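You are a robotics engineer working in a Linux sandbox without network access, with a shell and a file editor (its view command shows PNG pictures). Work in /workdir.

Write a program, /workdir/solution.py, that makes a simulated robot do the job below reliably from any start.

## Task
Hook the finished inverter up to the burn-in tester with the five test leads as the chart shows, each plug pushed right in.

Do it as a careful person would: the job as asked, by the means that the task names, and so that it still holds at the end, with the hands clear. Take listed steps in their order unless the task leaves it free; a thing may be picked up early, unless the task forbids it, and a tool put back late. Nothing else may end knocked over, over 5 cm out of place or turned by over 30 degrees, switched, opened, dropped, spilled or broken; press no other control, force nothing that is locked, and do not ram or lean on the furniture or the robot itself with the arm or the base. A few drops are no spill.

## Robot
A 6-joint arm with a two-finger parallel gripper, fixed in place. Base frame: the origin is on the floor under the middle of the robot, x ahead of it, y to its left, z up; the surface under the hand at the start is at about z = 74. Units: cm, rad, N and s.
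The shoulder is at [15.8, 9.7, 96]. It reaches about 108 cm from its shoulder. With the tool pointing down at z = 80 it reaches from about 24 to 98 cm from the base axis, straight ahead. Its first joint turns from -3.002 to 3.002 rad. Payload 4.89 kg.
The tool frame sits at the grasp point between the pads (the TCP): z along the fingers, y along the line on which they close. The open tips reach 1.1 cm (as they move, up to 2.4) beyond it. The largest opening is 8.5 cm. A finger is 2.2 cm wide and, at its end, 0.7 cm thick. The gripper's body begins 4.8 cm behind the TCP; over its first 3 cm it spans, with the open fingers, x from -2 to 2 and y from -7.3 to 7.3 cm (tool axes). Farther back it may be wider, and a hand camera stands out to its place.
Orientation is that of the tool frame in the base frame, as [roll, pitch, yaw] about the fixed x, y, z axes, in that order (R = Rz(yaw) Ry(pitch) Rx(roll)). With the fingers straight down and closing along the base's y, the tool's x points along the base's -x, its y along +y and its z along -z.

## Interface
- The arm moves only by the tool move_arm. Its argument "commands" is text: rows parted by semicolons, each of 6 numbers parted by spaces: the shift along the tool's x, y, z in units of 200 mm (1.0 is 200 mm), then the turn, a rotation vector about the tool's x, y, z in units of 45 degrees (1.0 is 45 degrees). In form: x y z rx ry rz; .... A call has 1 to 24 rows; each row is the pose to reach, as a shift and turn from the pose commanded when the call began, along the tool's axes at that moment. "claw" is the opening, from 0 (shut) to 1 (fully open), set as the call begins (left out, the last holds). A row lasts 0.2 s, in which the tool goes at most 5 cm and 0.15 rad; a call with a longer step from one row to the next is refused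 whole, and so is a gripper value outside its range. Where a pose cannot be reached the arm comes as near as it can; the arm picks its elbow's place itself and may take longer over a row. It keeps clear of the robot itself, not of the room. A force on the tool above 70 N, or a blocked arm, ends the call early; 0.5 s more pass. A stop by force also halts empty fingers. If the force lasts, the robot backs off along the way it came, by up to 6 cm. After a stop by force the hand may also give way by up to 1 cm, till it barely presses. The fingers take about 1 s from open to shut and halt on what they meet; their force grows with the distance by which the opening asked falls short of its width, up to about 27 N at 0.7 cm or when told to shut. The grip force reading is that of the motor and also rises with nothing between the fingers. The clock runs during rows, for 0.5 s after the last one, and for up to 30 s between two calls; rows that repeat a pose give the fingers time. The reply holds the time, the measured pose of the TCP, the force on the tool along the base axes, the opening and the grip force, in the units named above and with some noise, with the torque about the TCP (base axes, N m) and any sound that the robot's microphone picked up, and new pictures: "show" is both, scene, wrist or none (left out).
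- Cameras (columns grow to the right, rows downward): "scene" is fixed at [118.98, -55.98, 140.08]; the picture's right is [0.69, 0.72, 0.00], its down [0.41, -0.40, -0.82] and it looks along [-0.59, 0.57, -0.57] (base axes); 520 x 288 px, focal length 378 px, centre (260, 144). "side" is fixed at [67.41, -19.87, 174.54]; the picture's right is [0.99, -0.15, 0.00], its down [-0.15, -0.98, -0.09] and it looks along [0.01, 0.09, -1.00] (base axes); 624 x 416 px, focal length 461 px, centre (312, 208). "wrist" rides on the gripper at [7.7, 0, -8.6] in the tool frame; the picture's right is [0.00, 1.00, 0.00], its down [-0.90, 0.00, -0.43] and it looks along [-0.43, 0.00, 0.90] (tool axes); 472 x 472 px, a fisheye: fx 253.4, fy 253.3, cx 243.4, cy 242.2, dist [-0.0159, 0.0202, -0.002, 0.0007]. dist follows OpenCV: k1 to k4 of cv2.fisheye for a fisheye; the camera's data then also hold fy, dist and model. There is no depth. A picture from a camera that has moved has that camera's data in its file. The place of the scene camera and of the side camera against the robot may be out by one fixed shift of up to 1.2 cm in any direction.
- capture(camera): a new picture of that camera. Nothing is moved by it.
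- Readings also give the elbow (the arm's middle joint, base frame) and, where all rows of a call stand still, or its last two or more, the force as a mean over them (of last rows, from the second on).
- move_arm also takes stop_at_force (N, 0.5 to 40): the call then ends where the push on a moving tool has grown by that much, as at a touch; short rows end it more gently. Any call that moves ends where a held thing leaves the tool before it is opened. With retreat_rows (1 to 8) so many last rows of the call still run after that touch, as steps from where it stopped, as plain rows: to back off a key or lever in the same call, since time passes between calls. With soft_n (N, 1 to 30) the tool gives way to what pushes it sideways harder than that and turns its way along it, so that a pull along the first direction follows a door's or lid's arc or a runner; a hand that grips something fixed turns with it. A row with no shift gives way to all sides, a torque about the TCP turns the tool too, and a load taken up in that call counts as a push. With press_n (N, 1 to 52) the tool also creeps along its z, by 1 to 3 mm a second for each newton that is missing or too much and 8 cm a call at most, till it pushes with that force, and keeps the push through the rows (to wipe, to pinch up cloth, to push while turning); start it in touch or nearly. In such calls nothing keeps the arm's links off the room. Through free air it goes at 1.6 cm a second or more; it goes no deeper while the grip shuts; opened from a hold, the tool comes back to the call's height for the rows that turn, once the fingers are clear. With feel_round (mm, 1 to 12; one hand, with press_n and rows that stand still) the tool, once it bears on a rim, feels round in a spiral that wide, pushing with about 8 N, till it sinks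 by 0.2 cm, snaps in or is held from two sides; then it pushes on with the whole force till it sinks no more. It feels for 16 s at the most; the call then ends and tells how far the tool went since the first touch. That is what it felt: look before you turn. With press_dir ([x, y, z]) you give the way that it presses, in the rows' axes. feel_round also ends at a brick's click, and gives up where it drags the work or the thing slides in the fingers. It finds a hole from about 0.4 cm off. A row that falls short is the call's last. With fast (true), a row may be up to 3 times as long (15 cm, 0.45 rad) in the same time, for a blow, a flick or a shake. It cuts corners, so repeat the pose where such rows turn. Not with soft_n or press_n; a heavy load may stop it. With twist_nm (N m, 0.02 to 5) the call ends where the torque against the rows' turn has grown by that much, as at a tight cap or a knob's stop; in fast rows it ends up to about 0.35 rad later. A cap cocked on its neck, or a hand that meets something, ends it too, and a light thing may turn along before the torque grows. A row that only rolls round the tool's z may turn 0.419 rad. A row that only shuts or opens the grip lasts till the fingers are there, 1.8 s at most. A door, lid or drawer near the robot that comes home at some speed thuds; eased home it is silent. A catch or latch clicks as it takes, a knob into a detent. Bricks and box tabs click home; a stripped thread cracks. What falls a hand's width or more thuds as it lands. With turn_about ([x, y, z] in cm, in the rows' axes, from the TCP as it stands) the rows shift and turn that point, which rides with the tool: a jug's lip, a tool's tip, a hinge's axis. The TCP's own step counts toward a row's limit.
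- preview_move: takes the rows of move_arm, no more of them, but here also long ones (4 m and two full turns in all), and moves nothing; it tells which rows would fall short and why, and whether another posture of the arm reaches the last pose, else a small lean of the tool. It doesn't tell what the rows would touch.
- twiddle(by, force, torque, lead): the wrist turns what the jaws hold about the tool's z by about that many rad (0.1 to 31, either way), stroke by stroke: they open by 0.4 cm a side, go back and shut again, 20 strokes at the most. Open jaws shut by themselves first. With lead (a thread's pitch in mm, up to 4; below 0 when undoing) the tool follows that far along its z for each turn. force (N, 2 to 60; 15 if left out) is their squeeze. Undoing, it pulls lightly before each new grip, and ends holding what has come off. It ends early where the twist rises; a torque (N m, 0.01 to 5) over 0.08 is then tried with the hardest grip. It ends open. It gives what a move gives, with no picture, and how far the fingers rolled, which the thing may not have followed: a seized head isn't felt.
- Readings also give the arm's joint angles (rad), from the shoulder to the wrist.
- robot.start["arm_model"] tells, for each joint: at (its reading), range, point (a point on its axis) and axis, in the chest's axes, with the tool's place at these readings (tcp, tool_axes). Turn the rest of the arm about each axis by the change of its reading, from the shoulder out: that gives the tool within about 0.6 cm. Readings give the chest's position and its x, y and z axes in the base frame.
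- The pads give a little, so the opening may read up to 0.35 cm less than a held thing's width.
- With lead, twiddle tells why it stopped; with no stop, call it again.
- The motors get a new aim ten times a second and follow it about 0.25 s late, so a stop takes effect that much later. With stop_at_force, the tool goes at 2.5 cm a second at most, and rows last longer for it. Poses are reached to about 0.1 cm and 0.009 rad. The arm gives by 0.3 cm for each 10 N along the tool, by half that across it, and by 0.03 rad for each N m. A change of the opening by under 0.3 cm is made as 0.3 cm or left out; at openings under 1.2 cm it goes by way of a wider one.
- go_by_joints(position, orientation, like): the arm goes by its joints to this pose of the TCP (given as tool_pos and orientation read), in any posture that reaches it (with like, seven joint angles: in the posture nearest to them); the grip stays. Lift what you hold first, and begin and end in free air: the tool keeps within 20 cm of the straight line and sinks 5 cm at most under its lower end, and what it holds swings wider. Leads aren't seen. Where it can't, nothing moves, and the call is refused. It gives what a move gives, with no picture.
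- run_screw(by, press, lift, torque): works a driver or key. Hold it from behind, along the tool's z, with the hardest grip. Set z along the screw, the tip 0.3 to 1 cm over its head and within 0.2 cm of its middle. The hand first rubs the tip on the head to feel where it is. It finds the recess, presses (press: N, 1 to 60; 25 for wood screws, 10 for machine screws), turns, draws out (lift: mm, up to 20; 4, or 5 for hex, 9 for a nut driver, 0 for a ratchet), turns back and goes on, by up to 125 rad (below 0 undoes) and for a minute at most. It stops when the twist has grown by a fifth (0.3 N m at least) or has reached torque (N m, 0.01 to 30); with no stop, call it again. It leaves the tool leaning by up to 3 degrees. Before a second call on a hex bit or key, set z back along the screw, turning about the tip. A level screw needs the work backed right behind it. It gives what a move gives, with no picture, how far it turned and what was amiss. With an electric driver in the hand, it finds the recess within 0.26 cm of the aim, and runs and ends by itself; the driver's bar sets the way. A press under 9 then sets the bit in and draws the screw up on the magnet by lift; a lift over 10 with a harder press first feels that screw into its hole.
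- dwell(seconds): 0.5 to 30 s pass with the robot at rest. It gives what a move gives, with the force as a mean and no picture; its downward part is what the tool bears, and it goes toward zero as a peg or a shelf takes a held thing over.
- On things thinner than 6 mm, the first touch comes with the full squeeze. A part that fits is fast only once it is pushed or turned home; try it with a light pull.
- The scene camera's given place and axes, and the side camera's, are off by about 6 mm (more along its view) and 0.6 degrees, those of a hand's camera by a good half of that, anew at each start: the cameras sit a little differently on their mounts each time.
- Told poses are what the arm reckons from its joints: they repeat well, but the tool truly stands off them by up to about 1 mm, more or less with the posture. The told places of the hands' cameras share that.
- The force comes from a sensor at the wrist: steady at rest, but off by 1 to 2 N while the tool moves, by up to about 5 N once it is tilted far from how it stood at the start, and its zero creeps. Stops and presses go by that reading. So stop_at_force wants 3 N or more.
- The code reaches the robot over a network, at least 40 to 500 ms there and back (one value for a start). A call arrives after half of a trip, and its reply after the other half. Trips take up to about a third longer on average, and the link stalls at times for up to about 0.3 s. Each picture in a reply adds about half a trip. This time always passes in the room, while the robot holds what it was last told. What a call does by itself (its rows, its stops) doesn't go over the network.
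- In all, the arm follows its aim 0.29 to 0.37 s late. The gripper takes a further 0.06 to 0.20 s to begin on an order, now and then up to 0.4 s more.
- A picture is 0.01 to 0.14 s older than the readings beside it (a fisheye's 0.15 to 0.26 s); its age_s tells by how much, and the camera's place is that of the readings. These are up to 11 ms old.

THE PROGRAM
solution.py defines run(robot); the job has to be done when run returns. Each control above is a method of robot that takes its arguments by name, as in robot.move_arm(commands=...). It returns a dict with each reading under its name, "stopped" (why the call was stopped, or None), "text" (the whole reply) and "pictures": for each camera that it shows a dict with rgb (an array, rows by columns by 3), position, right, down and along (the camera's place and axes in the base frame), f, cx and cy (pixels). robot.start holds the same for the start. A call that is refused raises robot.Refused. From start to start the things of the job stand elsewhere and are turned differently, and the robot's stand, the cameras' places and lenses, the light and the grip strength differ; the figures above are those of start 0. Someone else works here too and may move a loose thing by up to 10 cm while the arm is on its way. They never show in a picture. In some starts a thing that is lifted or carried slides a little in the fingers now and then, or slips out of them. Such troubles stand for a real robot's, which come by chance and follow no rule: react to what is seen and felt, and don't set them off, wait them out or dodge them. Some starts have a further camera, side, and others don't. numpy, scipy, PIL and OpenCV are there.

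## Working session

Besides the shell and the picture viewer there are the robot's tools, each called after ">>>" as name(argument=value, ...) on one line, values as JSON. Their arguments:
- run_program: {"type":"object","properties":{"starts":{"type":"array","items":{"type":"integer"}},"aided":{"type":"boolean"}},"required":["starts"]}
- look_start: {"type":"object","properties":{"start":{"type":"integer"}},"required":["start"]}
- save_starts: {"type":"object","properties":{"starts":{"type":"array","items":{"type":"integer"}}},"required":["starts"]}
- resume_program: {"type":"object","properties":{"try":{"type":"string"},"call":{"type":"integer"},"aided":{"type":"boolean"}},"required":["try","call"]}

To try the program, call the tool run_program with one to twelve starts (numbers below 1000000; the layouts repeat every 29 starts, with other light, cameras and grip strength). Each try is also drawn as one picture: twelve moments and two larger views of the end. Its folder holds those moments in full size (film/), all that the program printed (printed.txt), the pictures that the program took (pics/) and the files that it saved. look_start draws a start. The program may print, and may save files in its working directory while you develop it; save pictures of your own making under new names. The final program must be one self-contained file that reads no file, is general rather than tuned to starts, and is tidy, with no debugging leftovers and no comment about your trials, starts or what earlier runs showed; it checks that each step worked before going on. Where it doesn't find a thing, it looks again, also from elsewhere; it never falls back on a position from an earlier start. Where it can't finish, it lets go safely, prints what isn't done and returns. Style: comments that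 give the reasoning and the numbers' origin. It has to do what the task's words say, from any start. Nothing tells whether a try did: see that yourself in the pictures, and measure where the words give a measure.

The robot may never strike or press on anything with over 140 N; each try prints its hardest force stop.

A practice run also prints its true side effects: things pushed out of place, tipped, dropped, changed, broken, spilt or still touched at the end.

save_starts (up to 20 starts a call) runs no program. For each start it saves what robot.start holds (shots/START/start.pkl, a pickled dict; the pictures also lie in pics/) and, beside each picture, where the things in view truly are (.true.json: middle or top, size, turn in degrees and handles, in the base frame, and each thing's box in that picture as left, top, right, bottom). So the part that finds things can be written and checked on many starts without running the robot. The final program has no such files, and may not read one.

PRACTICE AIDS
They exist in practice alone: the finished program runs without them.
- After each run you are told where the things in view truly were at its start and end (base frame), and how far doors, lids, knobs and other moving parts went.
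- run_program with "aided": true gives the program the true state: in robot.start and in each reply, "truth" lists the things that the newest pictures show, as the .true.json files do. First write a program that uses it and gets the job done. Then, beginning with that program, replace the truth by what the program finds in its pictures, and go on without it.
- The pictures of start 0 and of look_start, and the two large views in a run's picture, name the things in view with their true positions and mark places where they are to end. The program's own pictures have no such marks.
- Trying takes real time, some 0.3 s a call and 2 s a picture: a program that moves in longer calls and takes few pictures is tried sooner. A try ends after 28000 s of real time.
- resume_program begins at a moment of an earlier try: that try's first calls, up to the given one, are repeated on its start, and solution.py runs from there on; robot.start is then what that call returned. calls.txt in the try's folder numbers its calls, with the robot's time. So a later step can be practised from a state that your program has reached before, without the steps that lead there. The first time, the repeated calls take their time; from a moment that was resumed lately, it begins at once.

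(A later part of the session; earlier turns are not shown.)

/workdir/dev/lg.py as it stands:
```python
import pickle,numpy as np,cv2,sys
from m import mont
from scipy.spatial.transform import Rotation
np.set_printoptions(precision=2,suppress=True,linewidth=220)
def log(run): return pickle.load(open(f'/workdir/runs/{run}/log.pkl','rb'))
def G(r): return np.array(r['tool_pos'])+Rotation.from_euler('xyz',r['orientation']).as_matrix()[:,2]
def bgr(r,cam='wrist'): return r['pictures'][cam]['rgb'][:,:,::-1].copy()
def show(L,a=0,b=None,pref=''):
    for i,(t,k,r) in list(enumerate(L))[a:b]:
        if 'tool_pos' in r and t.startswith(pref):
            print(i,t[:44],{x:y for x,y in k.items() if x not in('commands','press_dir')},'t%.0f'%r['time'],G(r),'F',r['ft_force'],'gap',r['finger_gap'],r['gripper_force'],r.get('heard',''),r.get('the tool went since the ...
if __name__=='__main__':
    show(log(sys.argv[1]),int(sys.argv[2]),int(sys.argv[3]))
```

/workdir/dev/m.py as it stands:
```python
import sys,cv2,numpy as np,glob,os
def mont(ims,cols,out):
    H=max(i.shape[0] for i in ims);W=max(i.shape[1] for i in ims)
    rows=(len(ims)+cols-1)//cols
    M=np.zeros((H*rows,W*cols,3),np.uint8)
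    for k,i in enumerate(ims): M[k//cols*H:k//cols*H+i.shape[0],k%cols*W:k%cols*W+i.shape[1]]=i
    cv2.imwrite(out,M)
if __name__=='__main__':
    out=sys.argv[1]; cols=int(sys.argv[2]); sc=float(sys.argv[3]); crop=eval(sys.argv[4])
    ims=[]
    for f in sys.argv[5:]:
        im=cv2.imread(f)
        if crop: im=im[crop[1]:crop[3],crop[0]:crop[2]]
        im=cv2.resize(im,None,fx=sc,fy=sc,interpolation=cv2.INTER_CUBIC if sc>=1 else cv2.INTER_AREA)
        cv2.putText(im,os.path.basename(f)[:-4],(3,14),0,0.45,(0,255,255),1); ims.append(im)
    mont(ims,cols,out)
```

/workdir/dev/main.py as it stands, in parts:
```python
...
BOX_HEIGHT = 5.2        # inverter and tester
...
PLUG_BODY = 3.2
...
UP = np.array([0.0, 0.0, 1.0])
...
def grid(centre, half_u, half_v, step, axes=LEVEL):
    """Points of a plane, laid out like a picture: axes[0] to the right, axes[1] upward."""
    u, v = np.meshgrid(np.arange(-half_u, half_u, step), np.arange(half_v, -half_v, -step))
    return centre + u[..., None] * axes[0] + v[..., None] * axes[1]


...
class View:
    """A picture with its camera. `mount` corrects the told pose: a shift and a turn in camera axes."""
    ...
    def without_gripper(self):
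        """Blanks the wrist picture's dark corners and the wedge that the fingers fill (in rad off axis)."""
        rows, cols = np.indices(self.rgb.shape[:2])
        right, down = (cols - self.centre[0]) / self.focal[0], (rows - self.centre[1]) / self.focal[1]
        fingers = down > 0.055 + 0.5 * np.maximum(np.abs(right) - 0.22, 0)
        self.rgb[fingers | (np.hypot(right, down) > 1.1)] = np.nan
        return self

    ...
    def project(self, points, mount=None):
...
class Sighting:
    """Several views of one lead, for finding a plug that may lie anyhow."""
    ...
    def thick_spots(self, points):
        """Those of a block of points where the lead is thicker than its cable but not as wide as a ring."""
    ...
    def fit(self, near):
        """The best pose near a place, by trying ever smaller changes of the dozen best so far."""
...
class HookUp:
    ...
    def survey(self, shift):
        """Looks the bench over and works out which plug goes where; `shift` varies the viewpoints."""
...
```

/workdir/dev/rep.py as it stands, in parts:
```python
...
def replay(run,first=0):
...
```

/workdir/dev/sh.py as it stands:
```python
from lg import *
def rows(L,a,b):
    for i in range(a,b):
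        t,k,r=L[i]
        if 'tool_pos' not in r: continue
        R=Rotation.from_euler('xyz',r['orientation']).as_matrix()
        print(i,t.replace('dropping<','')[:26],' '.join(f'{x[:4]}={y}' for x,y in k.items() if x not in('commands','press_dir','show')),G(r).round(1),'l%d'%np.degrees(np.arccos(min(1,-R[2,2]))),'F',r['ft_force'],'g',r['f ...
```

View /workdir/view/a.png

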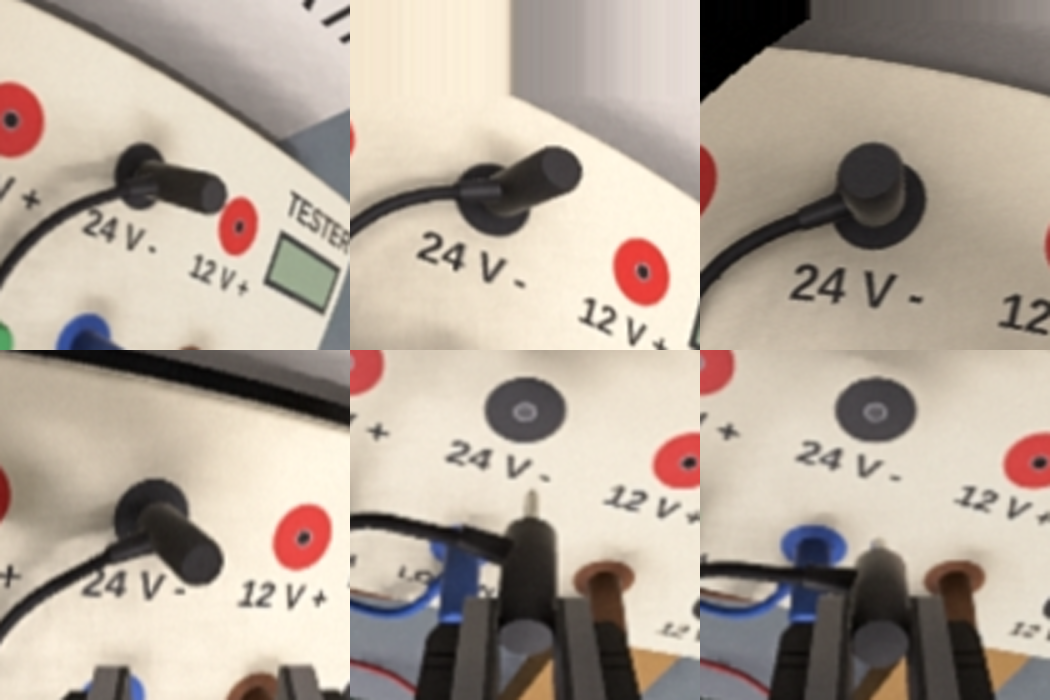

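```bash
cd /workdir/dev; python - <<'EOF'
from sh import *
for s in range(213,219):
    L=log(f'014_start{s}')
    for i,(t,k,r) in enumerate(L):
        if k.get('press_n')==14:
            col=t.split()[0]; g=G(r)
            j=next((j for j in range(i,len(L)) if L[j][2].get('pictures') and L[j][2].get('truth')),None)
            tr=min((x for x in L[j][2]['truth'] if x['name']==col+' plug'),key=lambda x:np.linalg.norm(x['centre']-g))
            R=Rotation.from_euler('xyz',r['orientation']).as_matrix()
            print(s,t[:8],'feel',k['feel_round'],r.get('the tool went since the first touch'),r.get('heard',''),'H%d'%np.degrees(np.arctan2(R[1,2],R[0,2])),tr['centre'],tr['tilt'],tr['yaw'],'dt %.0f'%(r['time']-L[i-1][2]['time']),(r['stopped'] or '')[15:50])
EOF
python - <<'EOF'
import sys; sys.path.insert(0,'/workdir/dev')
from sh import *
L=log('014_start215')
idx=[i for i,(t,k,r) in enumerate(L) if t.startswith('red T') and 'views_round' not in t and 'look_at' not in t]
for i in idx[8:32]: rows(L,i,i+1)
EOF
```

```text
213 brown T  feel 4 [0.0, -0.04, -0.67]  H96 [90.2, 13.5, 80.4] 1 -168.0 dt 3 10: it sank and bears again, or is 
213 black T  feel 4 [-0.06, 0.02, -0.7]  H111 [84.8, 19.7, 80.3] 1 -153.0 dt 4 10: it sank and bears again, or is 
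214 blue T p feel 4 [0.18, 0.11, -0.68]  H108 [84.7, 3.8, 81.1] 5 -158.0 dt 7 10: it sank and bears again, or is 
214 black I  feel 4 [-0.11, -0.22, -1.02]  H65 [57.1, 3.6, 80.3] 1 5.0 dt 6 10: it sank and bears again, or is 
215 green I  feel 4 [0.21, 0.02, -0.84]  H-179 [69.7, -1.4, 80.3] 1 -106.0 dt 5 10: it sank and bears again, or is 
215 red T pr feel 4 [-0.7, -0.43, -3.01]  H28 [81.3, 5.2, 79.8] 90 148.0 dt 17 10: it sank and bears again, or is 
216 green I  feel 4 [-0.07, -0.22, -0.76]  H65 [69.7, 8.6, 80.4] 1 -25.0 dt 7 10: it sank and bears again, or is 
217 brown I  feel 4 [-0.03, -0.12, -0.92]  H64 [56.3, 8.6, 80.3] 1 -32.0 dt 5 10: it sank and bears again, or is 
188 red T look<hover<push_in<c claw=0.22 [83.6 -0.9 87.6] l19 F [0.1, -0.3, -0.2] g 1.83 0.0  
189 red T look<hover<push_in<c claw=0 [83.6 -0.9 87.6] l19 F [-0.2, -0.4, 0.0] g 0.0 25.2  
190 red T let_go<connect_lead claw=0.35 [83.6 -0.9 87.6] l19 F [0.1, -0.3, -0.1] g 3.0 0.1  
191 red T let_go<connect_lead  [83.7 -0.8 87.7] l19 F [-0.3, 0.0, -0.1] g 3.0 0.0  
204 red T pick_up<stand_in_soc claw=0.35 [87.   0.8 87.6] l0 F [-0.2, -0.2, 0.6] g 3.0 0.1  
205 red T pick_up<stand_in_soc stop=4 [87.1  0.8 83.4] l0 F [-0.6, 0.0, 1.0] g 3.0 0.1  
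206 red T shut_on<pick_up<stan claw=0 [87.1  0.8 83.5] l0 F [-0.2, 1.0, 2.7] g 1.29 34.5  
207 red T pick_up<stand_in_soc  [87.   0.8 87.7] l0 F [0.0, 0.0, -0.2] g 1.29 14.7  
208 red T look<hover<push_in<s  [79.3  4.8 88.2] l16 F [0.1, -0.1, -0.4] g 1.29 35.3  
209 red T push_in<stand_in_soc  [79.3  4.7 84.9] l16 F [-0.4, 0.3, -0.2] g 1.29 34.8  
210 red T push_in<stand_in_soc stop=4 [79.4  4.7 84.6] l16 F [-0.7, -0.1, 0.7] g 1.29 35.0  1: the force on the tool 
211 red T press_down<push_in<s pres=14 feel=4 [78.6  4.3 81.6] l19 F [-1.1, -1.2, 3.2] g 1.23 34.2  10: it sank and bears aga
212 red T push_in<stand_in_soc claw=0.35 [78.7  4.4 81.4] l19 F [-0.4, -0.5, -0.2] g 2.91 0.1  
213 red T rise_to<push_in<stan  [78.7  4.3 87.8] l19 F [-0.2, 0.0, -0.6] g 2.91 0.0  
219 red T draw_out<draw_out<co claw=0.35 [79.4  4.7 86.5] l0 F [-0.4, -0.4, 1.0] g 2.91 0.0  
220 red T draw_out<draw_out<co stop=6 [79.5  4.7 82.3] l0 F [-0.4, -0.3, 0.5] g 2.91 0.1  
221 red T shut_on<draw_out<dra claw=0 [79.5  4.7 82.3] l0 F [-0.5, -0.2, 0.6] g 0.0 25.4  
222 red T let_go<connect_lead claw=0.35 [79.5  4.7 82.3] l0 F [-0.5, -0.1, 0.6] g 3.0 0.0  
223 red T let_go<connect_lead  [79.4  4.7 87.8] l0 F [-0.3, -0.1, 0.0] g 3.0 0.1  
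241 red T let_go<connect_lead claw=0.35 [80.4  2.6 87.7] l16 F [-0.2, -0.3, 0.0] g 3.0 0.1  
242 red T let_go<connect_lead  [80.4  2.6 87.7] l16 F [0.0, -0.1, 0.0] g 3.0 0.0  
273 red T let_go<connect_lead claw=0.35 [80.4  2.7 87.7] l16 F [-0.2, -0.4, 0.3] g 3.03 0.1  
274 red T let_go<connect_lead  [80.4  2.7 87.7] l16 F [-0.3, -0.2, 0.1] g 3.03 0.1  
302 red T let_go<connect_lead claw=0.35 [80.5  2.6 87.8] l16 F [-0.2, -0.7, -0.3] g 3.03 0.1  Traceback (most recent call last):
  File "<stdin>", line 8, in <module>
TypeError: list indices must be integers or slices, not NoneType
```

```bash
cd /workdir/dev; cat rep.py; cat > rs.py <<'EOF'
from lg import *
import main
from main import *
def job_of(run):
    from rep import replay
    j,L=replay(run); j.survey(np.zeros(3)); return j,L
def scans(L):
    out=[]; i=0
    while i<len(L):
        if 'look<look_at<views_round<scan' in L[i][0]:
            out.append(i); i+=6
        else: i+=1
    return out
def views(j,L,a,n): return [View(L[i][2]['pictures']['wrist'],j.mount).without_gripper() for i in range(a,a+n)]
EOF
python - <<'EOF'
from rs import *
j,L=job_of('014_start215'); S=scans(L); print(S)
a=S[2]; V=views(j,L,a,6); s=Sighting(V,'red',j.hues)
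block = np.array([grid(j.centre - 9 * j.back + z * UP, 38, 23, 0.4, j.frame) for z in np.arange(-BOX_HEIGHT - 0.8, PLUG_BODY, 0.4)])
sp=s.thick_spots(block); print(len(sp))
for q in sp[:12]:
    p=s.fit(q); print(q,p.middle,p.axis,'%.2f'%p.score)
p=s.fit(np.array([81.3,5.2,79.8])); print('true',p.middle,p.axis,p.score)
ims=[]
for v,i in zip(V,range(a,a+6)):
    c=v.project(np.array([81.3,5.2,79.8])); ims.append(cv2.resize(cv2.getRectSubPix(bgr(L[i][2]),(110,110),tuple(map(float,c))),None,fx=2.5,fy=2.5,interpolation=cv2.INTER_CUBIC))
mont(ims,6,'/workdir/view/a.png')
EOF
```

```text
# replay the survey of a logged run offline
from main import *
from lg import log,bgr,mont
import main
def replay(run,first=0):
    L=log(run)
    pics=[r for t,k,r in L if 'survey' in t and 'wrist' in r.get('pictures',{}) and k][first:]
    class R:
        start=L[0][2]
        def capture(self,camera): return L[0][2]
    j=HookUp(R()); seq=iter(pics); j.seen=[]
    def look(*a,**k):
        j.seen.append(View(next(seq)['pictures']['wrist'],j.mount).without_gripper()); return j.seen[-1]
    j.look=look; j.arm.rise_to=lambda *a,**k: None
    return j,L
[25, 52, 193, 225, 257, 276]
9
[89.86  4.5  79.82] [90.1   4.83 79.44] [-0.42 -0.54  0.73] 0.04
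[87.06  0.9  82.22] [86.9   0.81 82.63] [-0.23  0.05 -0.97] 0.38
[ 53.48 -19.92  78.22] [ 53.5  -19.85  78.09] [-0.13 -0.1  -0.99] 0.29
[79.46  4.5  79.42] [79.48  4.27 79.38] [-0.06  0.98  0.16] 0.04
[53.07 -1.52 79.42] [53.01 -1.26 79.37] [-0.61  0.25 -0.75] 0.04
[ 69.47 -13.11  76.22] [ 69.55 -13.24  76.34] [ 0.2  -0.04 -0.98] 0.09
[94.66  0.51 73.42] [94.04  0.66 75.16] [ 0.63 -0.   -0.78] 0.00
[91.86  0.5  77.02] [91.35  0.64 77.71] [ 0.24  0.02 -0.97] 0.02
[ 72.27 -11.51  76.22] [ 70.83 -12.61  76.39] [ 0.78  0.48 -0.41] 0.05
true [79.57  4.99 79.08] [-0.25 -0.62  0.75] 0.038600282110067045
```

View /workdir/view/a.png

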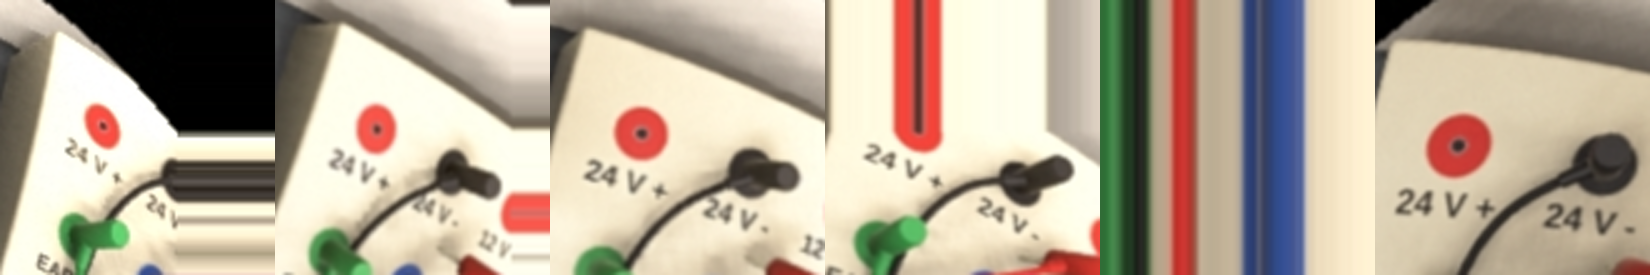

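```bash
cd /workdir/dev; python - <<'EOF'
from rs import *
j,L=job_of('014_start215')
print([(t['centre'],t['tilt'],t['yaw']) for t in L[200][2]['truth'] if t['name']=='red plug'])
a=225; V=views(j,L,a,6); s=Sighting(V,'red',j.hues)
block = np.array([grid(j.centre - 9 * j.back + z * UP, 38, 23, 0.4, j.frame) for z in np.arange(-BOX_HEIGHT - 0.8, PLUG_BODY, 0.4)])
sp=s.thick_spots(block); print(len(sp))
for q in sp[:12]:
    p=s.fit(q); print(q,p.middle,p.axis,'%.2f'%p.score)
p=s.fit(np.array([81.3,5.2,79.8])); print('true',p.middle,p.axis,p.score)
ims=[]
for ids,c0 in ((range(200,204),[86.9,0.8,82.3]),((226,227,228,230),[81.3,5.2,79.8]),(range(232,236),[81.3,5.2,79.8])):
  for i in ids:
    c=views(j,L,i,1)[0].project(np.array(c0)); ims.append(cv2.resize(cv2.getRectSubPix(bgr(L[i][2]),(130,110),tuple(map(float,c))),None,fx=2.3,fy=2.3,interpolation=cv2.INTER_CUBIC))
mont(ims,4,'/workdir/view/a.png')
p=Sighting(views(j,L,232,4),'red',j.hues).fit(np.array([81.3,5.2,79.8])); print('close',p.middle,p.axis,p.score)
EOF
```

```text
[([53.5, -19.8, 76.9], 0, 5.0), ([86.6, 0.9, 81.5], 22, -142.0)]
11
[ 53.48 -20.32  77.82] [ 53.4  -20.21  77.63] [-0.11 -0.02 -0.99] 0.27
[90.66  4.9  79.02] [90.56  4.88 79.  ] [-0.39 -0.57  0.72] 0.05
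[52.67 -1.12 78.62] [52.96 -1.   79.23] [-0.47  0.02 -0.88] 0.06
[81.46  5.3  80.22] [80.9   4.39 79.87] [-0.41 -0.89 -0.23] 0.01
[75.06  0.09 79.02] [75.1  -0.21 79.68] [ 0.45  0.46 -0.77] 0.07
[80.26  3.3  80.62] [80.87  4.37 79.9 ] [-0.41 -0.88 -0.22] 0.01
[79.06  4.9  79.42] [80.91  4.39 79.92] [-0.41 -0.88 -0.23] 0.00
[81.46  6.1  76.62] [81.27  5.69 78.49] [ 0.1  -0.14  0.98] 0.04
[ 69.47 -10.71  76.22] [ 68.37 -12.17  76.  ] [0.25 0.95 0.19] 0.00
[ 67.47 -13.11  75.82] [ 67.67 -13.17  75.97] [-0.08 -0.02 -1.  ] 0.08
[78.26  5.69 73.82] [80.08  4.94 77.17] [0.12 0.51 0.85] 0.00
true [80.74  4.4  80.19] [ 0.55  0.83 -0.09] 0.039462197458968847
close [82.31  6.22 78.93] [ 0.57  0.5  -0.65] 0.0001962570855846801
```

View /workdir/view/a.png

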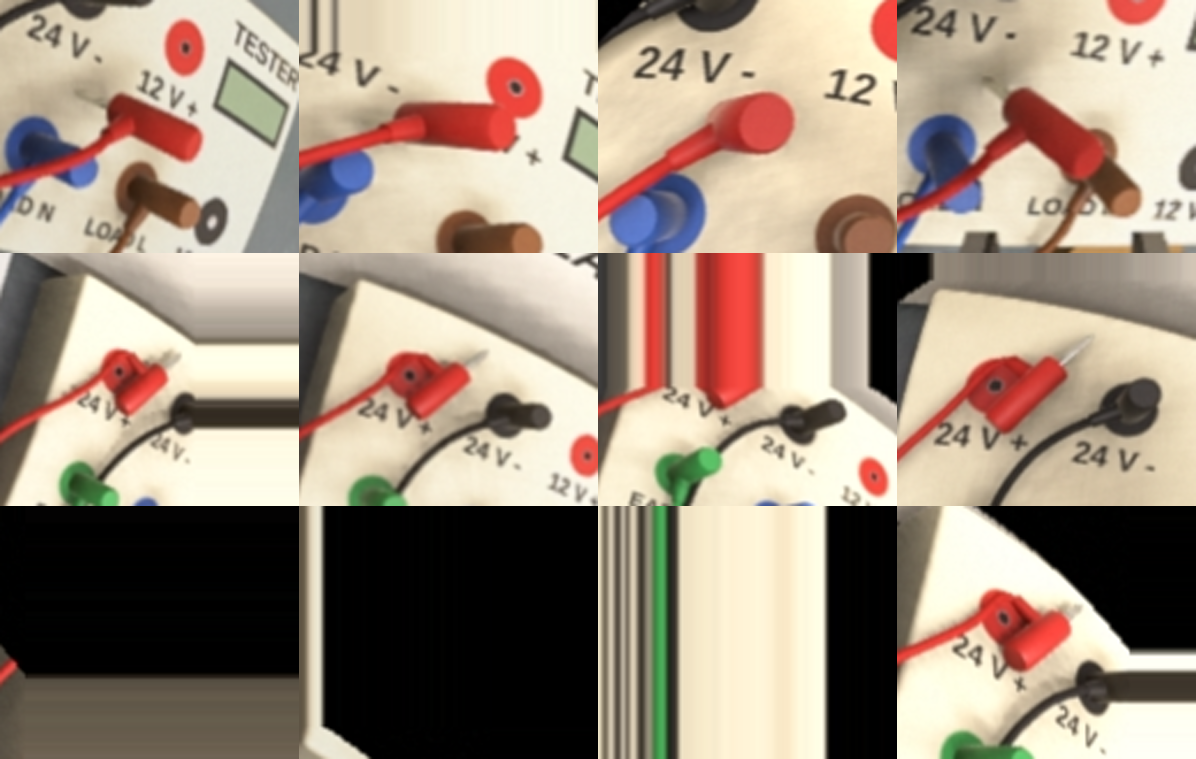

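```bash
cd /workdir/dev; python - <<'EOF'
from sh import *
import glob,collections,os
for run in sorted(glob.glob('/workdir/runs/007*')+glob.glob('/workdir/runs/014*')):
    L=log(os.path.basename(run)); out=[]
    H=[(i,t,k,r) for i,(t,k,r) in enumerate(L) if 1.1<r.get('finger_gap',0)<1.4]
    m=np.median([r['gripper_force'] for *_,r in H])
    for i,t,k,r in H:
        if r['gripper_force']<0.8*m: out.append('%s%.0f'%('L' if L[i-1][1].get('claw')==0 else 'S' if k.get('claw')==0 else '?',r['gripper_force']))
    print(run[-3:],'%.0f'%m,len(H),' '.join(out))
EOF
```

```text
100 25 70 
101 44 58 L11
102 38 70 
103 45 71 
104 29 71 
105 25 72 
106 31 70 
107 30 63 
108 27 56 
109 39 71 
213 36 99 L16 L10
214 35 75 L10
215 35 82 L15
216 27 102 
217 29 71 
218 34 76 
```

```bash
cd /workdir/dev; ls /workdir/runs | sed 's/_start/ /' | awk '{a[$1]=a[$1]" "$2} END{for(k in a) print k":"a[k]}' | sort; python - <<'EOF'
from sh import *
import glob,collections,os
for run in sorted(glob.glob('/workdir/runs/0*/log.pkl')):
    name=run.split('/')[-2]
    if name[:3] in('007',): continue
    L=log(name); out=[]
    H=[(i,t,k,r) for i,(t,k,r) in enumerate(L) if 0.3<r.get('finger_gap',0)<1.4]
    if not H: continue
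    m=np.median([r['gripper_force'] for *_,r in H])
    for i,t,k,r in H:
        if r['gripper_force']<0.8*m: out.append('%d:%s%.0f'%(i,'L' if L[i-1][1].get('claw')==0 else 'S' if k.get('claw')==0 else '?',r['gripper_force']))
    print(name,'%.0f'%m,'grips',sum(k.get('claw')==0 for _,_,k,_ in H),' '.join(out))
EOF
```

```text
003: 0
004: 0
005: 14 2 23 26 4 9
006: 1 17 27 3 31 36 7 9
007: 100 101 102 103 104 105 106 107 108 109
008: 200 201 202 203 204
009: 205 206 207 208 209 210
010: 208
011: 208
012: 208
013: 211 212
014: 213 214 215 216 217 218Traceback (most recent call last):
  File "<stdin>", line 7, in <module>
ValueError: not enough values to unpack (expected 3, got 2)
```

```bash
cd /workdir/dev; python - <<'EOF'
from sh import *
import glob,collections,os
for run in sorted(glob.glob('/workdir/runs/0*/log.pkl')):
    name=run.split('/')[-2]
    if name[:3] in('007',): continue
    L=[x if len(x)==3 else ('',x[0] if isinstance(x[0],dict) else {},x[1]) for x in log(name)]; out=[]
    H=[(i,t,k,r) for i,(t,k,r) in enumerate(L) if isinstance(r,dict) and 0.3<r.get('finger_gap',0)<1.4]
    if not H: continue
    m=np.median([r['gripper_force'] for *_,r in H])
    for i,t,k,r in H:
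        if r['gripper_force']<0.7*m: out.append('%d:%s%.0f'%(i,'L' if L[i-1][1].get('claw')==0 else 'S' if k.get('claw')==0 else '?',r['gripper_force']))
    print(name,'%.0f'%m,'held calls',len(H),' '.join(out))
L=log('007_start101')
i=next(i for i,(t,k,r) in enumerate(L) if 1.1<r.get('finger_gap',0)<1.4 and r['gripper_force']<15); rows(L,i-2,i+4)
L=log('014_start214')
i=next(i for i,(t,k,r) in enumerate(L) if 1.1<r.get('finger_gap',0)<1.4 and r['gripper_force']<15); rows(L,i-2,i+4)
EOF
```

```text
003_start0 27 held calls 9 
004_start0 27 held calls 92 
005_start14 33 held calls 60 
005_start2 25 held calls 60 
005_start23 31 held calls 60 
005_start26 42 held calls 60 
005_start4 38 held calls 60 
005_start9 41 held calls 60 
010_start208 27 held calls 51 
013_start211 37 held calls 236 561:L10 1175:L15 1779:L21
013_start212 27 held calls 269 
014_start213 36 held calls 104 153:L16 193:L10
014_start214 35 held calls 80 205:L10
014_start215 35 held calls 87 207:L15
014_start216 27 held calls 102 
014_start217 29 held calls 71 
014_start218 34 held calls 86 
116 red T draw_from_rack<conne stop=6 [89.5 -9.7 78.1] l19 F [-2.4, 1.1, 0.4] g 3.01 0.1  
117 red T draw_from_rack<conne claw=0 [89.5 -9.7 78.1] l19 F [-2.2, 1.5, 0.3] g 1.25 44.2  
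118 red T draw_from_rack<conne  [89.5 -9.7 81.6] l19 F [-2.3, 1.3, 0.5] g 1.25 11.0  
119 red T draw_from_rack<conne  [86.5 -9.8 87.4] l19 F [-2.3, 1.1, 0.3] g 0.0 33.2  2: the held thing left th
120 red T connect<_run_code claw=0.35 [86.5 -9.8 87.4] l19 F [-2.4, 1.1, 0.1] g 3.01 0.0  
121 red T rise_to<draw_from_ra  [86.5 -9.8 87.4] l19 F [-2.4, 1.1, 0.2] g 3.01 0.1  
203 black I draw_out<draw_out< stop=6 [ 50.9 -12.   78.2] l0 F [0.2, 0.1, -0.7] g 3.04 0.0  
204 black I shut_on<draw_out<d claw=0 [ 50.9 -12.   78.2] l0 F [0.3, 0.0, -0.6] g 1.28 34.3  
205 black I draw_out<draw_out<  [ 50.9 -12.1  80.6] l0 F [0.3, 0.0, -1.0] g 1.28 9.9  
206 black I draw_out<draw_out<  [55.8 -3.8 87.4] l0 F [-0.3, -0.1, -0.9] g 1.28 34.6  
207 black I look<hover<push_in  [56.6  0.5 87.4] l0 F [-0.3, -0.3, -1.0] g 1.28 35.5  
208 black I look<hover<push_in claw=0.22 [56.6  0.5 87.4] l0 F [-0.2, -0.3, -1.0] g 1.84 0.0  
```

```bash
cd /workdir/dev; python - <<'EOF'
from sh import *
ims=[]
for run,i0 in (('013_start211',561),('013_start211',1175),('013_start211',1779),('014_start213',193),('014_start214',205),('014_start215',207),('014_start214',31),('014_start214',47)):
    L=log(run)
    print(run,i0); rows(L,i0,i0+2)
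    j=next(j for j in range(i0,len(L)) if L[j][2].get('pictures') and (i0>50 or 'hover' in L[j][0]))
    t,k,r=L[j]; g=G(r); R=Rotation.from_euler('xyz',r['orientation']).as_matrix()
    tr=min((x for x in r['truth'] if 'plug' in x['name']),key=lambda x:np.linalg.norm(x['centre']-g))
    print('   ->',j,t[:30],'gap',r['finger_gap'],'centre-G',tr['centre']-g,'tilt',tr['tilt'],'lean %.0f'%np.degrees(np.arccos(min(1,-R[2,2]))))
    ims.append(cv2.resize(bgr(r)[160:330,180:310],None,fx=1.5,fy=1.5,interpolation=cv2.INTER_CUBIC))
mont(ims,8,'/workdir/view/a.png')
EOF
```

```text
013_start211 561
561 red T draw_out<draw_out<co  [79.5 24.7 84.5] l19 F [-1.0, 0.3, -0.9] g 1.28 9.9  
562 red T draw_out<draw_out<co  [74.5 24.7 87.7] l19 F [0.1, -0.1, -1.2] g 1.28 36.9  
   -> 563 red T dropping<look<hover<push gap 1.28 centre-G [ 0.15 -0.09 -3.49] tilt 10 lean 20
013_start211 1175
1175 brown T pinch<pick_up<stan  [63.  24.3 87.5] l0 F [0.5, 0.0, 0.5] g 1.28 15.1  
1176 brown T pinch<pick_up<stan  [63.  24.3 87.5] l0 F [0.8, 0.0, 0.5] g 1.28 36.8  
   -> 1183 dropping<look<look_at<views_ro gap 3.04 centre-G [ -0.37  19.5  -15.4 ] tilt 0 lean 7
013_start211 1779
1779 red T pinch<pick_up<stand_  [58.5 24.5 87.6] l0 F [0.1, 1.4, 0.1] g 1.28 21.3  
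1780 red T pinch<pick_up<stand_  [58.5 24.5 87.5] l0 F [0.1, 1.0, 0.0] g 1.28 36.6  
   -> 1793 dropping<look<look_at<views_ro gap 2.99 centre-G [  1.41  18.66 -13.76] tilt 151 lean 4
014_start213 193
193 black T draw_out<draw_out<  [84.8 19.7 84.3] l19 F [-0.9, -0.7, 0.2] g 1.27 10.5  
194 black T draw_out<draw_out<  [79.8 19.7 87.4] l20 F [0.3, -0.8, 0.0] g 1.27 35.3  
   -> 195 black T dropping<look<hover<pu gap 1.27 centre-G [ 0.2  -0.13 -3.14] tilt 8 lean 20
014_start214 205
205 black I draw_out<draw_out<  [ 50.9 -12.1  80.6] l0 F [0.3, 0.0, -1.0] g 1.28 9.9  
206 black I draw_out<draw_out<  [55.8 -3.8 87.4] l0 F [-0.3, -0.1, -0.9] g 1.28 34.6  
   -> 213 dropping<look<look_at<views_ro gap 3.01 centre-G [ -9.84  -0.43 -18.38] tilt 0 lean 5
014_start215 207
207 red T pick_up<stand_in_soc  [87.   0.8 87.7] l0 F [0.0, 0.0, -0.2] g 1.29 14.7  
208 red T look<hover<push_in<s  [79.3  4.8 88.2] l16 F [0.1, -0.1, -0.4] g 1.29 35.3  
   -> 208 red T dropping<look<hover<push gap 1.29 centre-G [ 1.06  0.51 -3.04] tilt 22 lean 16
014_start214 31
31 green T draw_out<draw_out<  [94.5 -3.9 80.5] l19 F [0.2, -0.1, -0.2] g 1.24 34.5  
32 green T draw_out<draw_out<  [89.5 -3.7 87.4] l19 F [0.8, -0.5, -0.1] g 1.24 34.5  
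   -> 33 green T dropping<look<hover<pu gap 1.24 centre-G [ 0.06 -0.06 -1.32] tilt 0 lean 20
014_start214 47
47 blue I push_in<connect<con  [65.5  3.7 84.3] l0 F [-0.1, -0.2, -0.1] g 1.24 35.0  
48 blue I push_in<connect<con stop=4 [65.5  3.7 82.3] l0 F [-0.4, -0.8, 2.8] g 1.24 34.7  
   -> 139 blue T dropping<look<hover<pus gap 1.28 centre-G [-0.39  1.03 -1.99] tilt 1 lean 62
```

View /workdir/view/a.png

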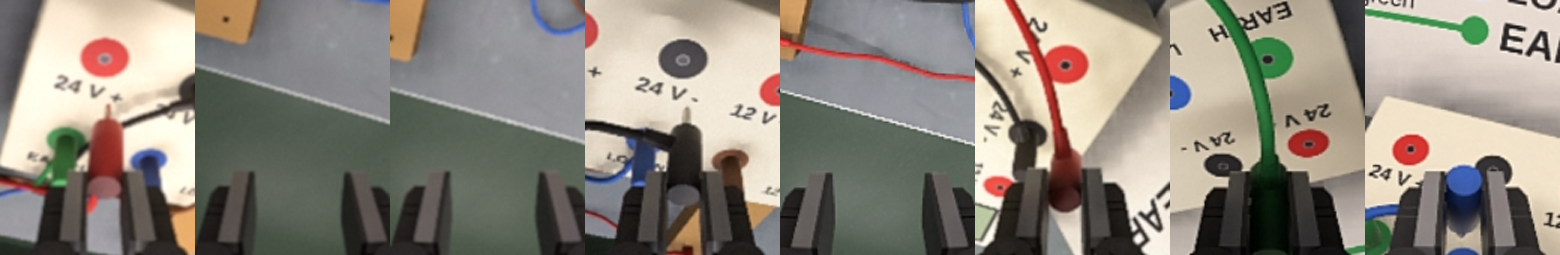

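```bash
cd /workdir/dev; python - <<'EOF'
from sh import *
L=log('013_start211'); rows(L,558,574)
for i in range(563,580):
    r=L[i][2]
    if r.get('pictures'): print(i,[(x['centre'],x['tilt']) for x in r['truth'] if x['name']=='red plug'])
L=log('014_start213')
print([ (i,x['centre'],x['tilt']) for i in range(148,175) if L[i][2].get('pictures') for x in L[i][2]['truth'] if x['name']=='black plug' and x['centre'][0]>70][:2])
print(L[153][2]['text']); print([(x['centre'],x['tilt']) for x in L[154][2].get('truth',[]) if x['name']=='black plug'])
EOF
```

```text
558 red T draw_out<draw_out<co claw=0.35 [79.5 24.7 86.3] l20 F [-0.5, 0.1, -0.2] g 3.04 0.1  
559 red T draw_out<draw_out<co stop=6 [79.5 24.7 82.1] l19 F [-0.9, 0.5, -0.2] g 3.04 0.1  
560 red T draw_out<draw_out<co claw=0 [79.5 24.7 82.1] l19 F [0.5, 1.7, 0.4] g 1.28 37.0  
561 red T draw_out<draw_out<co  [79.5 24.7 84.5] l19 F [-1.0, 0.3, -0.9] g 1.28 9.9  
562 red T draw_out<draw_out<co  [74.5 24.7 87.7] l19 F [0.1, -0.1, -1.2] g 1.28 36.9  
563 red T look<hover<push_in<c  [79.5 24.7 87.7] l19 F [-0.4, 0.7, -0.2] g 1.28 36.9  
564 red T push_in<connect<conn  [79.6 24.9 84.9] l20 F [-0.9, 1.2, 15.0] g 1.28 36.7  
565 red T push_in<connect<conn stop=4 [79.6 24.9 84.9] l20 F [-0.5, 0.7, 0.2] g 1.28 37.1  1: the force on the tool 
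566 red T press_down<push_in<c pres=30 feel=4 [79.8 24.8 84.1] l19 F [0.1, 4.4, 6.2] g 1.23 36.6  
567 red T rise_to<push_in<conn  [79.8 24.5 87.1] l19 F [-0.6, 0.3, -0.7] g 1.23 36.4  
568 red T look<hover<push_in<c  [79.5 24.8 87.7] l20 F [-0.2, 0.3, -0.2] g 1.23 37.0  
569 red T push_in<connect<conn  [79.5 24.8 84.1] l20 F [-0.4, 0.2, -0.6] g 1.23 37.1  
570 red T push_in<connect<conn stop=4 [79.6 24.8 84. ] l20 F [-0.1, 0.4, -0.4] g 1.23 36.8  1: the force on the tool 
571 red T press_down<push_in<c pres=30 feel=8 [79.3 25.3 80.9] l17 F [-0.3, 0.6, 1.1] g 1.23 37.1  10: it sank and bears aga
572 red T press_down<push_in<c pres=40 [79.4 25.3 80.9] l17 F [-11.0, -3.6, 41.2] g 1.23 36.8  
573 red T push_in<connect<conn claw=0.35 [79.5 25.4 80.9] l17 F [-0.6, 0.7, -0.3] g 2.93 0.0  
563 [([53.5, 0.2, 76.9], 0), ([79.6, 24.6, 84.2], 10)]
568 [([53.5, 0.2, 76.9], 0), ([79.8, 24.1, 84.9], 33)]
[(149, [97.1, -2.1, 76.9], 0), (163, [83.5, 18.5, 79.8], 90)]
time: 326.4
tool_pos: [96.6, -2.19, 81.36]
orientation: [-3.141, 0.349, 3.14]
ft_force: [-0.1, -0.2, -0.1]
ft_torque: [0.05, -0.02, 0.0]
finger_gap: 1.24
gripper_force: 16.2
joint angles: [-0.19, 1.033, 0.0, 0.986, 2.363, 1.508, -0.176]
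elbow: [41.99, -6.22, 117.7]
joints allow a turn about the tool's z of: [3.142, -2.793]
chest position: [0.01, -0.01, 96.01]
chest axes: [[1.0, 0.0, 0.0], [0.0, 1.0, 0.0], [0.0, 0.0, 1.0]]
[([51.0, -2.1, 76.9], 2), ([96.9, -2.0, 78.7], 14)]
```

```bash
cd /workdir/dev; python - <<'EOF'
from sh import *
import glob,collections,os,re
C=collections.defaultdict(list); dev=[]
for run in sorted(glob.glob('/workdir/runs/0*/log.pkl')):
    name=run.split('/')[-2]
    if name[:3]<'007': continue
    L=log(name)
    for i,(t,k,r) in enumerate(L):
        if 'feel_round' in k:
            C[(k['press_n'],re.sub(r'\d+','N',str(r['stopped']))[:150],r.get('heard'))].append((r['time']-L[i-1][2]['time'],G(r)[2]-G(L[i-1][2])[2],r['finger_gap']))
        if 'hover' in t and 'stand_in' not in t and r.get('pictures') and r.get('truth') and r['finger_gap']>1 and r['finger_gap']<1.5:
            g=G(r); tr=min((x for x in r['truth'] if 'plug' in x['name']),key=lambda x:np.linalg.norm(x['centre']-g))
            dev.append((*(tr['centre']-g),tr['tilt'],int(name[-3:]),i))
for k,v in C.items(): v=np.array(v); print(k,len(v),'dt',np.percentile(v[:,0],[0,50,100]),'dz',np.percentile(v[:,1],[0,10,50,90,100]))
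dev=np.array(dev); print(len(dev),np.percentile(dev[:,:4],[10,50,90],axis=0)); print(dev[(dev[:,3]>3)|(abs(dev[:,2]+1.3)>0.35)])
print(log('013_start211')[566][2]['text'][-330:])
EOF
```

```text
(30, 'stopped in row N: it sank and bears again, or is held from two sides; the commanded pose is now the measured one', 'snap') 159 dt [ 3.2  4.1 10. ] dz [-1.99 -1.76 -1.34 -1.17 -0.98]
(30, 'stopped in row N: it sank and bears again, or is held from two sides; the commanded pose is now the measured one', None) 8 dt [6.6  8.65 9.6 ] dz [-3.29 -3.15 -0.9  -0.75 -0.74]
(14, 'stopped in row N: it sank and bears again, or is held from two sides; the commanded pose is now the measured one', None) 16 dt [ 2.8  6.7 17.8] dz [-3.43 -3.3  -0.98 -0.66 -0.59]
(14, 'stopped in row N: the held thing left the tool; the commanded pose is now the measured one', None) 2 dt [4.4  5.45 6.5 ] dz [-2.14 -1.94 -1.15 -0.35 -0.15]
(14, 'stopped in row N: the force on the tool passed its limit at N N (the readings are from after the stop); the commanded pose is now the measured one', None) 1 dt [15.6 15.6 15.6] dz [-3.42 -3.42 -3.42 -3.42 -3.42]
(30, 'None', None) 3 dt [17.3 17.6 18.1] dz [-1.13 -1.07 -0.84 -0.65 -0.6 ]
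(14, 'None', None) 10 dt [17.3 17.5 18.5] dz [-1.86 -1.01 -0.51 -0.21 -0.19]
(14, 'stopped in row N: it sank and bears again, or is held from two sides; the commanded pose is now the measured one', 'snap') 3 dt [5.1 5.1 7.8] dz [-1.42 -1.37 -1.18 -1.18 -1.17]
75 [[-0.04 -0.09 -1.7   0.  ]
 [ 0.02  0.02 -1.39  0.  ]
 [ 0.13  0.13 -1.21  3.  ]]
[[   0.15   -0.09   -3.49   10.    211.    563.  ]
 [   0.29   -0.71   -2.76   33.    211.    568.  ]
 [  -0.06    0.01   -1.69    1.    212.    884.  ]
 [   1.03   -2.57   -1.08   78.    212.   1320.  ]
 [   0.2    -0.13   -3.14    8.    213.    195.  ]
 [   0.22   -0.58   -2.65   24.    213.    200.  ]
 [  -0.02   -0.12   -0.87    0.    214.    155.  ]
 [  -0.03   -0.05   -1.71    1.    214.    249.  ]
 [  -0.01   -0.01   -1.89    0.    215.     83.  ]
 [   0.01   -0.1    -1.75    0.    216.     62.  ]
 [   0.11   -0.08   -1.84    0.    217.    111.  ]]
 0.833, 0.0, 1.196, 2.077, 1.913, 1.454]
elbow: [36.19, 8.8, 124.61]
joints allow a turn about the tool's z of: [1.571, -4.363]
the tool went since the first touch: [0.24, -0.12, -0.86]
chest position: [-0.02, 0.01, 96.01]
chest axes: [[1.0, 0.0, 0.0002], [0.0, 1.0, 0.0], [-0.0002, 0.0, 1.0]]
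stops so far: 2, the hardest at 70 N
```

```bash
cd /workdir/dev; python - <<'EOF'
from sh import *
import glob
fs=['/workdir/runs/014_start216/film/00_0s.png','/workdir/runs/014_start216/film/04_105s.png','/workdir/runs/014_start216/film/06_193s.png']
ims=[cv2.imread(f) for f in fs]; print(ims[0].shape)
H,W=ims[0].shape[:2]; s=W/320
cs=[(152,25),(165,82),(215,115)]
out=[cv2.resize(cv2.getRectSubPix(im,(int(70*s),int(70*s)),(c[0]*s,c[1]*s)),(480,480),interpolation=cv2.INTER_CUBIC) for im,c in zip(ims,cs)]
mont(out,3,'/workdir/view/a.png')
for run,col in (('014_start213','black'),('014_start216','red')):
    L=log(run)
    for i,(t,k,r) in enumerate(L):
        if 'close_up' in t and t.startswith(col+' T') and 'close_up' not in L[i-1][0]:
            j=i+2; print(run,j,[(x['centre'],x['tilt'],x['yaw']) for x in L[j][2]['truth'] if x['name']==col+' plug' and x['centre'][0]>70])
EOF
```

```text
(400, 640, 3)
014_start213 171 [([83.5, 18.5, 79.8], 90, -114.0)]
014_start213 187 [([84.8, 19.7, 80.3], 1, -153.0)]
014_start213 221 [([85.2, 19.1, 79.8], 90, -142.0)]
014_start213 255 [([84.6, 18.5, 79.8], 90, -135.0)]
014_start213 277 [([84.4, 17.4, 79.8], 90, -124.0)]
014_start216 180 [([84.8, 12.6, 79.9], 85, -144.0)]
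014_start216 201 [([78.4, 12.9, 79.9], 84, -111.0)]
014_start216 235 [([79.7, 17.2, 79.8], 90, -127.0)]
014_start216 261 [([78.6, 13.8, 79.8], 90, -124.0)]
014_start216 282 [([78.5, 12.8, 79.9], 81, -122.0)]
```

View /workdir/view/a.png

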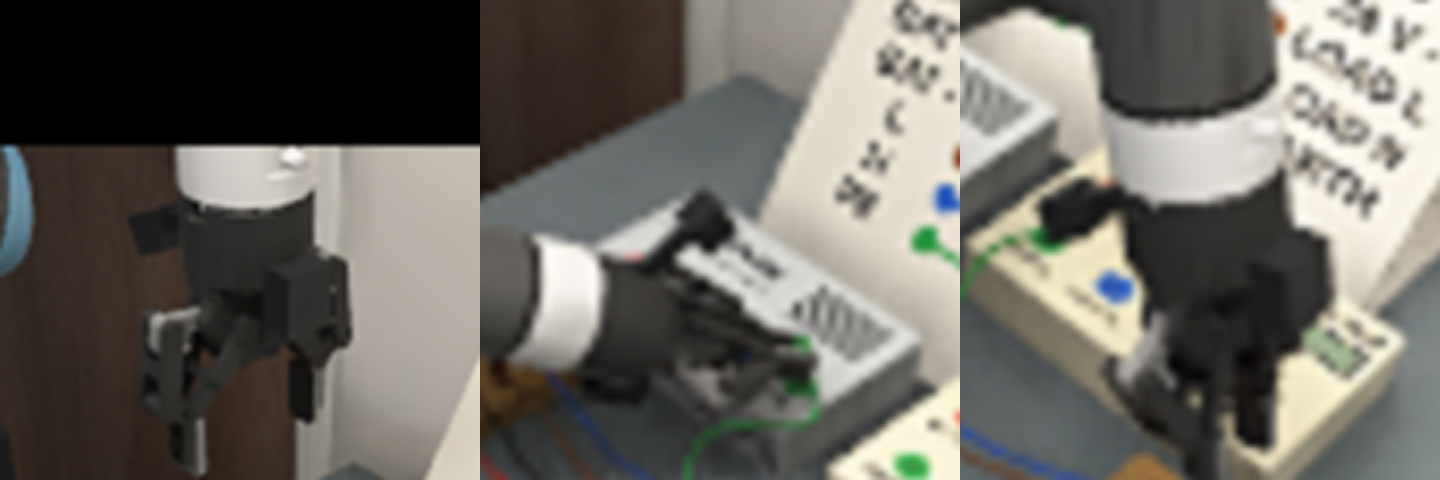

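```bash
cd /workdir/dev; cat > hb.py <<'EOF'
from sh import *
from main import View
import itertools,sys
def boxpts(x,y,z): return np.array(list(itertools.product(x,y,z)),float)
boxes=eval(sys.argv[1])
ims=[]
for run in ('014_start216','014_start217','014_start218','014_start214','007_start100','007_start103'):
    r=log(run)[0][2]; g=G(r); R=Rotation.from_euler('xyz',r['orientation']).as_matrix()
    for cam in ('scene',):
        v=View(r['pictures'][cam],np.zeros(6)); c=v.project(g-8*R[:,2]); S=5
        if not (30<c[1]<v.rgb.shape[0]): continue
        im=cv2.resize(cv2.getRectSubPix(bgr(r,cam),(100,100),tuple(map(float,c))),None,fx=S,fy=S,interpolation=cv2.INTER_CUBIC)
        im=(255*(im/255.)**0.55).astype(np.uint8)
        for b in boxes:
            P=boxpts(*b); q=((v.project(g+P@R.T)-c)*S+250).astype(int)
            for i,j in itertools.combinations(range(8),2):
                if bin(i^j).count('1')==1: cv2.line(im,tuple(map(int,q[i])),tuple(map(int,q[j])),(0,255,255),1)
        ims.append(im)
mont(ims[:3],3,'/workdir/view/a.png')
EOF
python hb.py "[((-7,-4),(-2.5,2.5),(-14,-8)),((6.2,9.2),(-2,2),(-12,-9.6)),((-1.1,1.1),(-5,5),(0,0.01))]"
```

```text
(no output)
```

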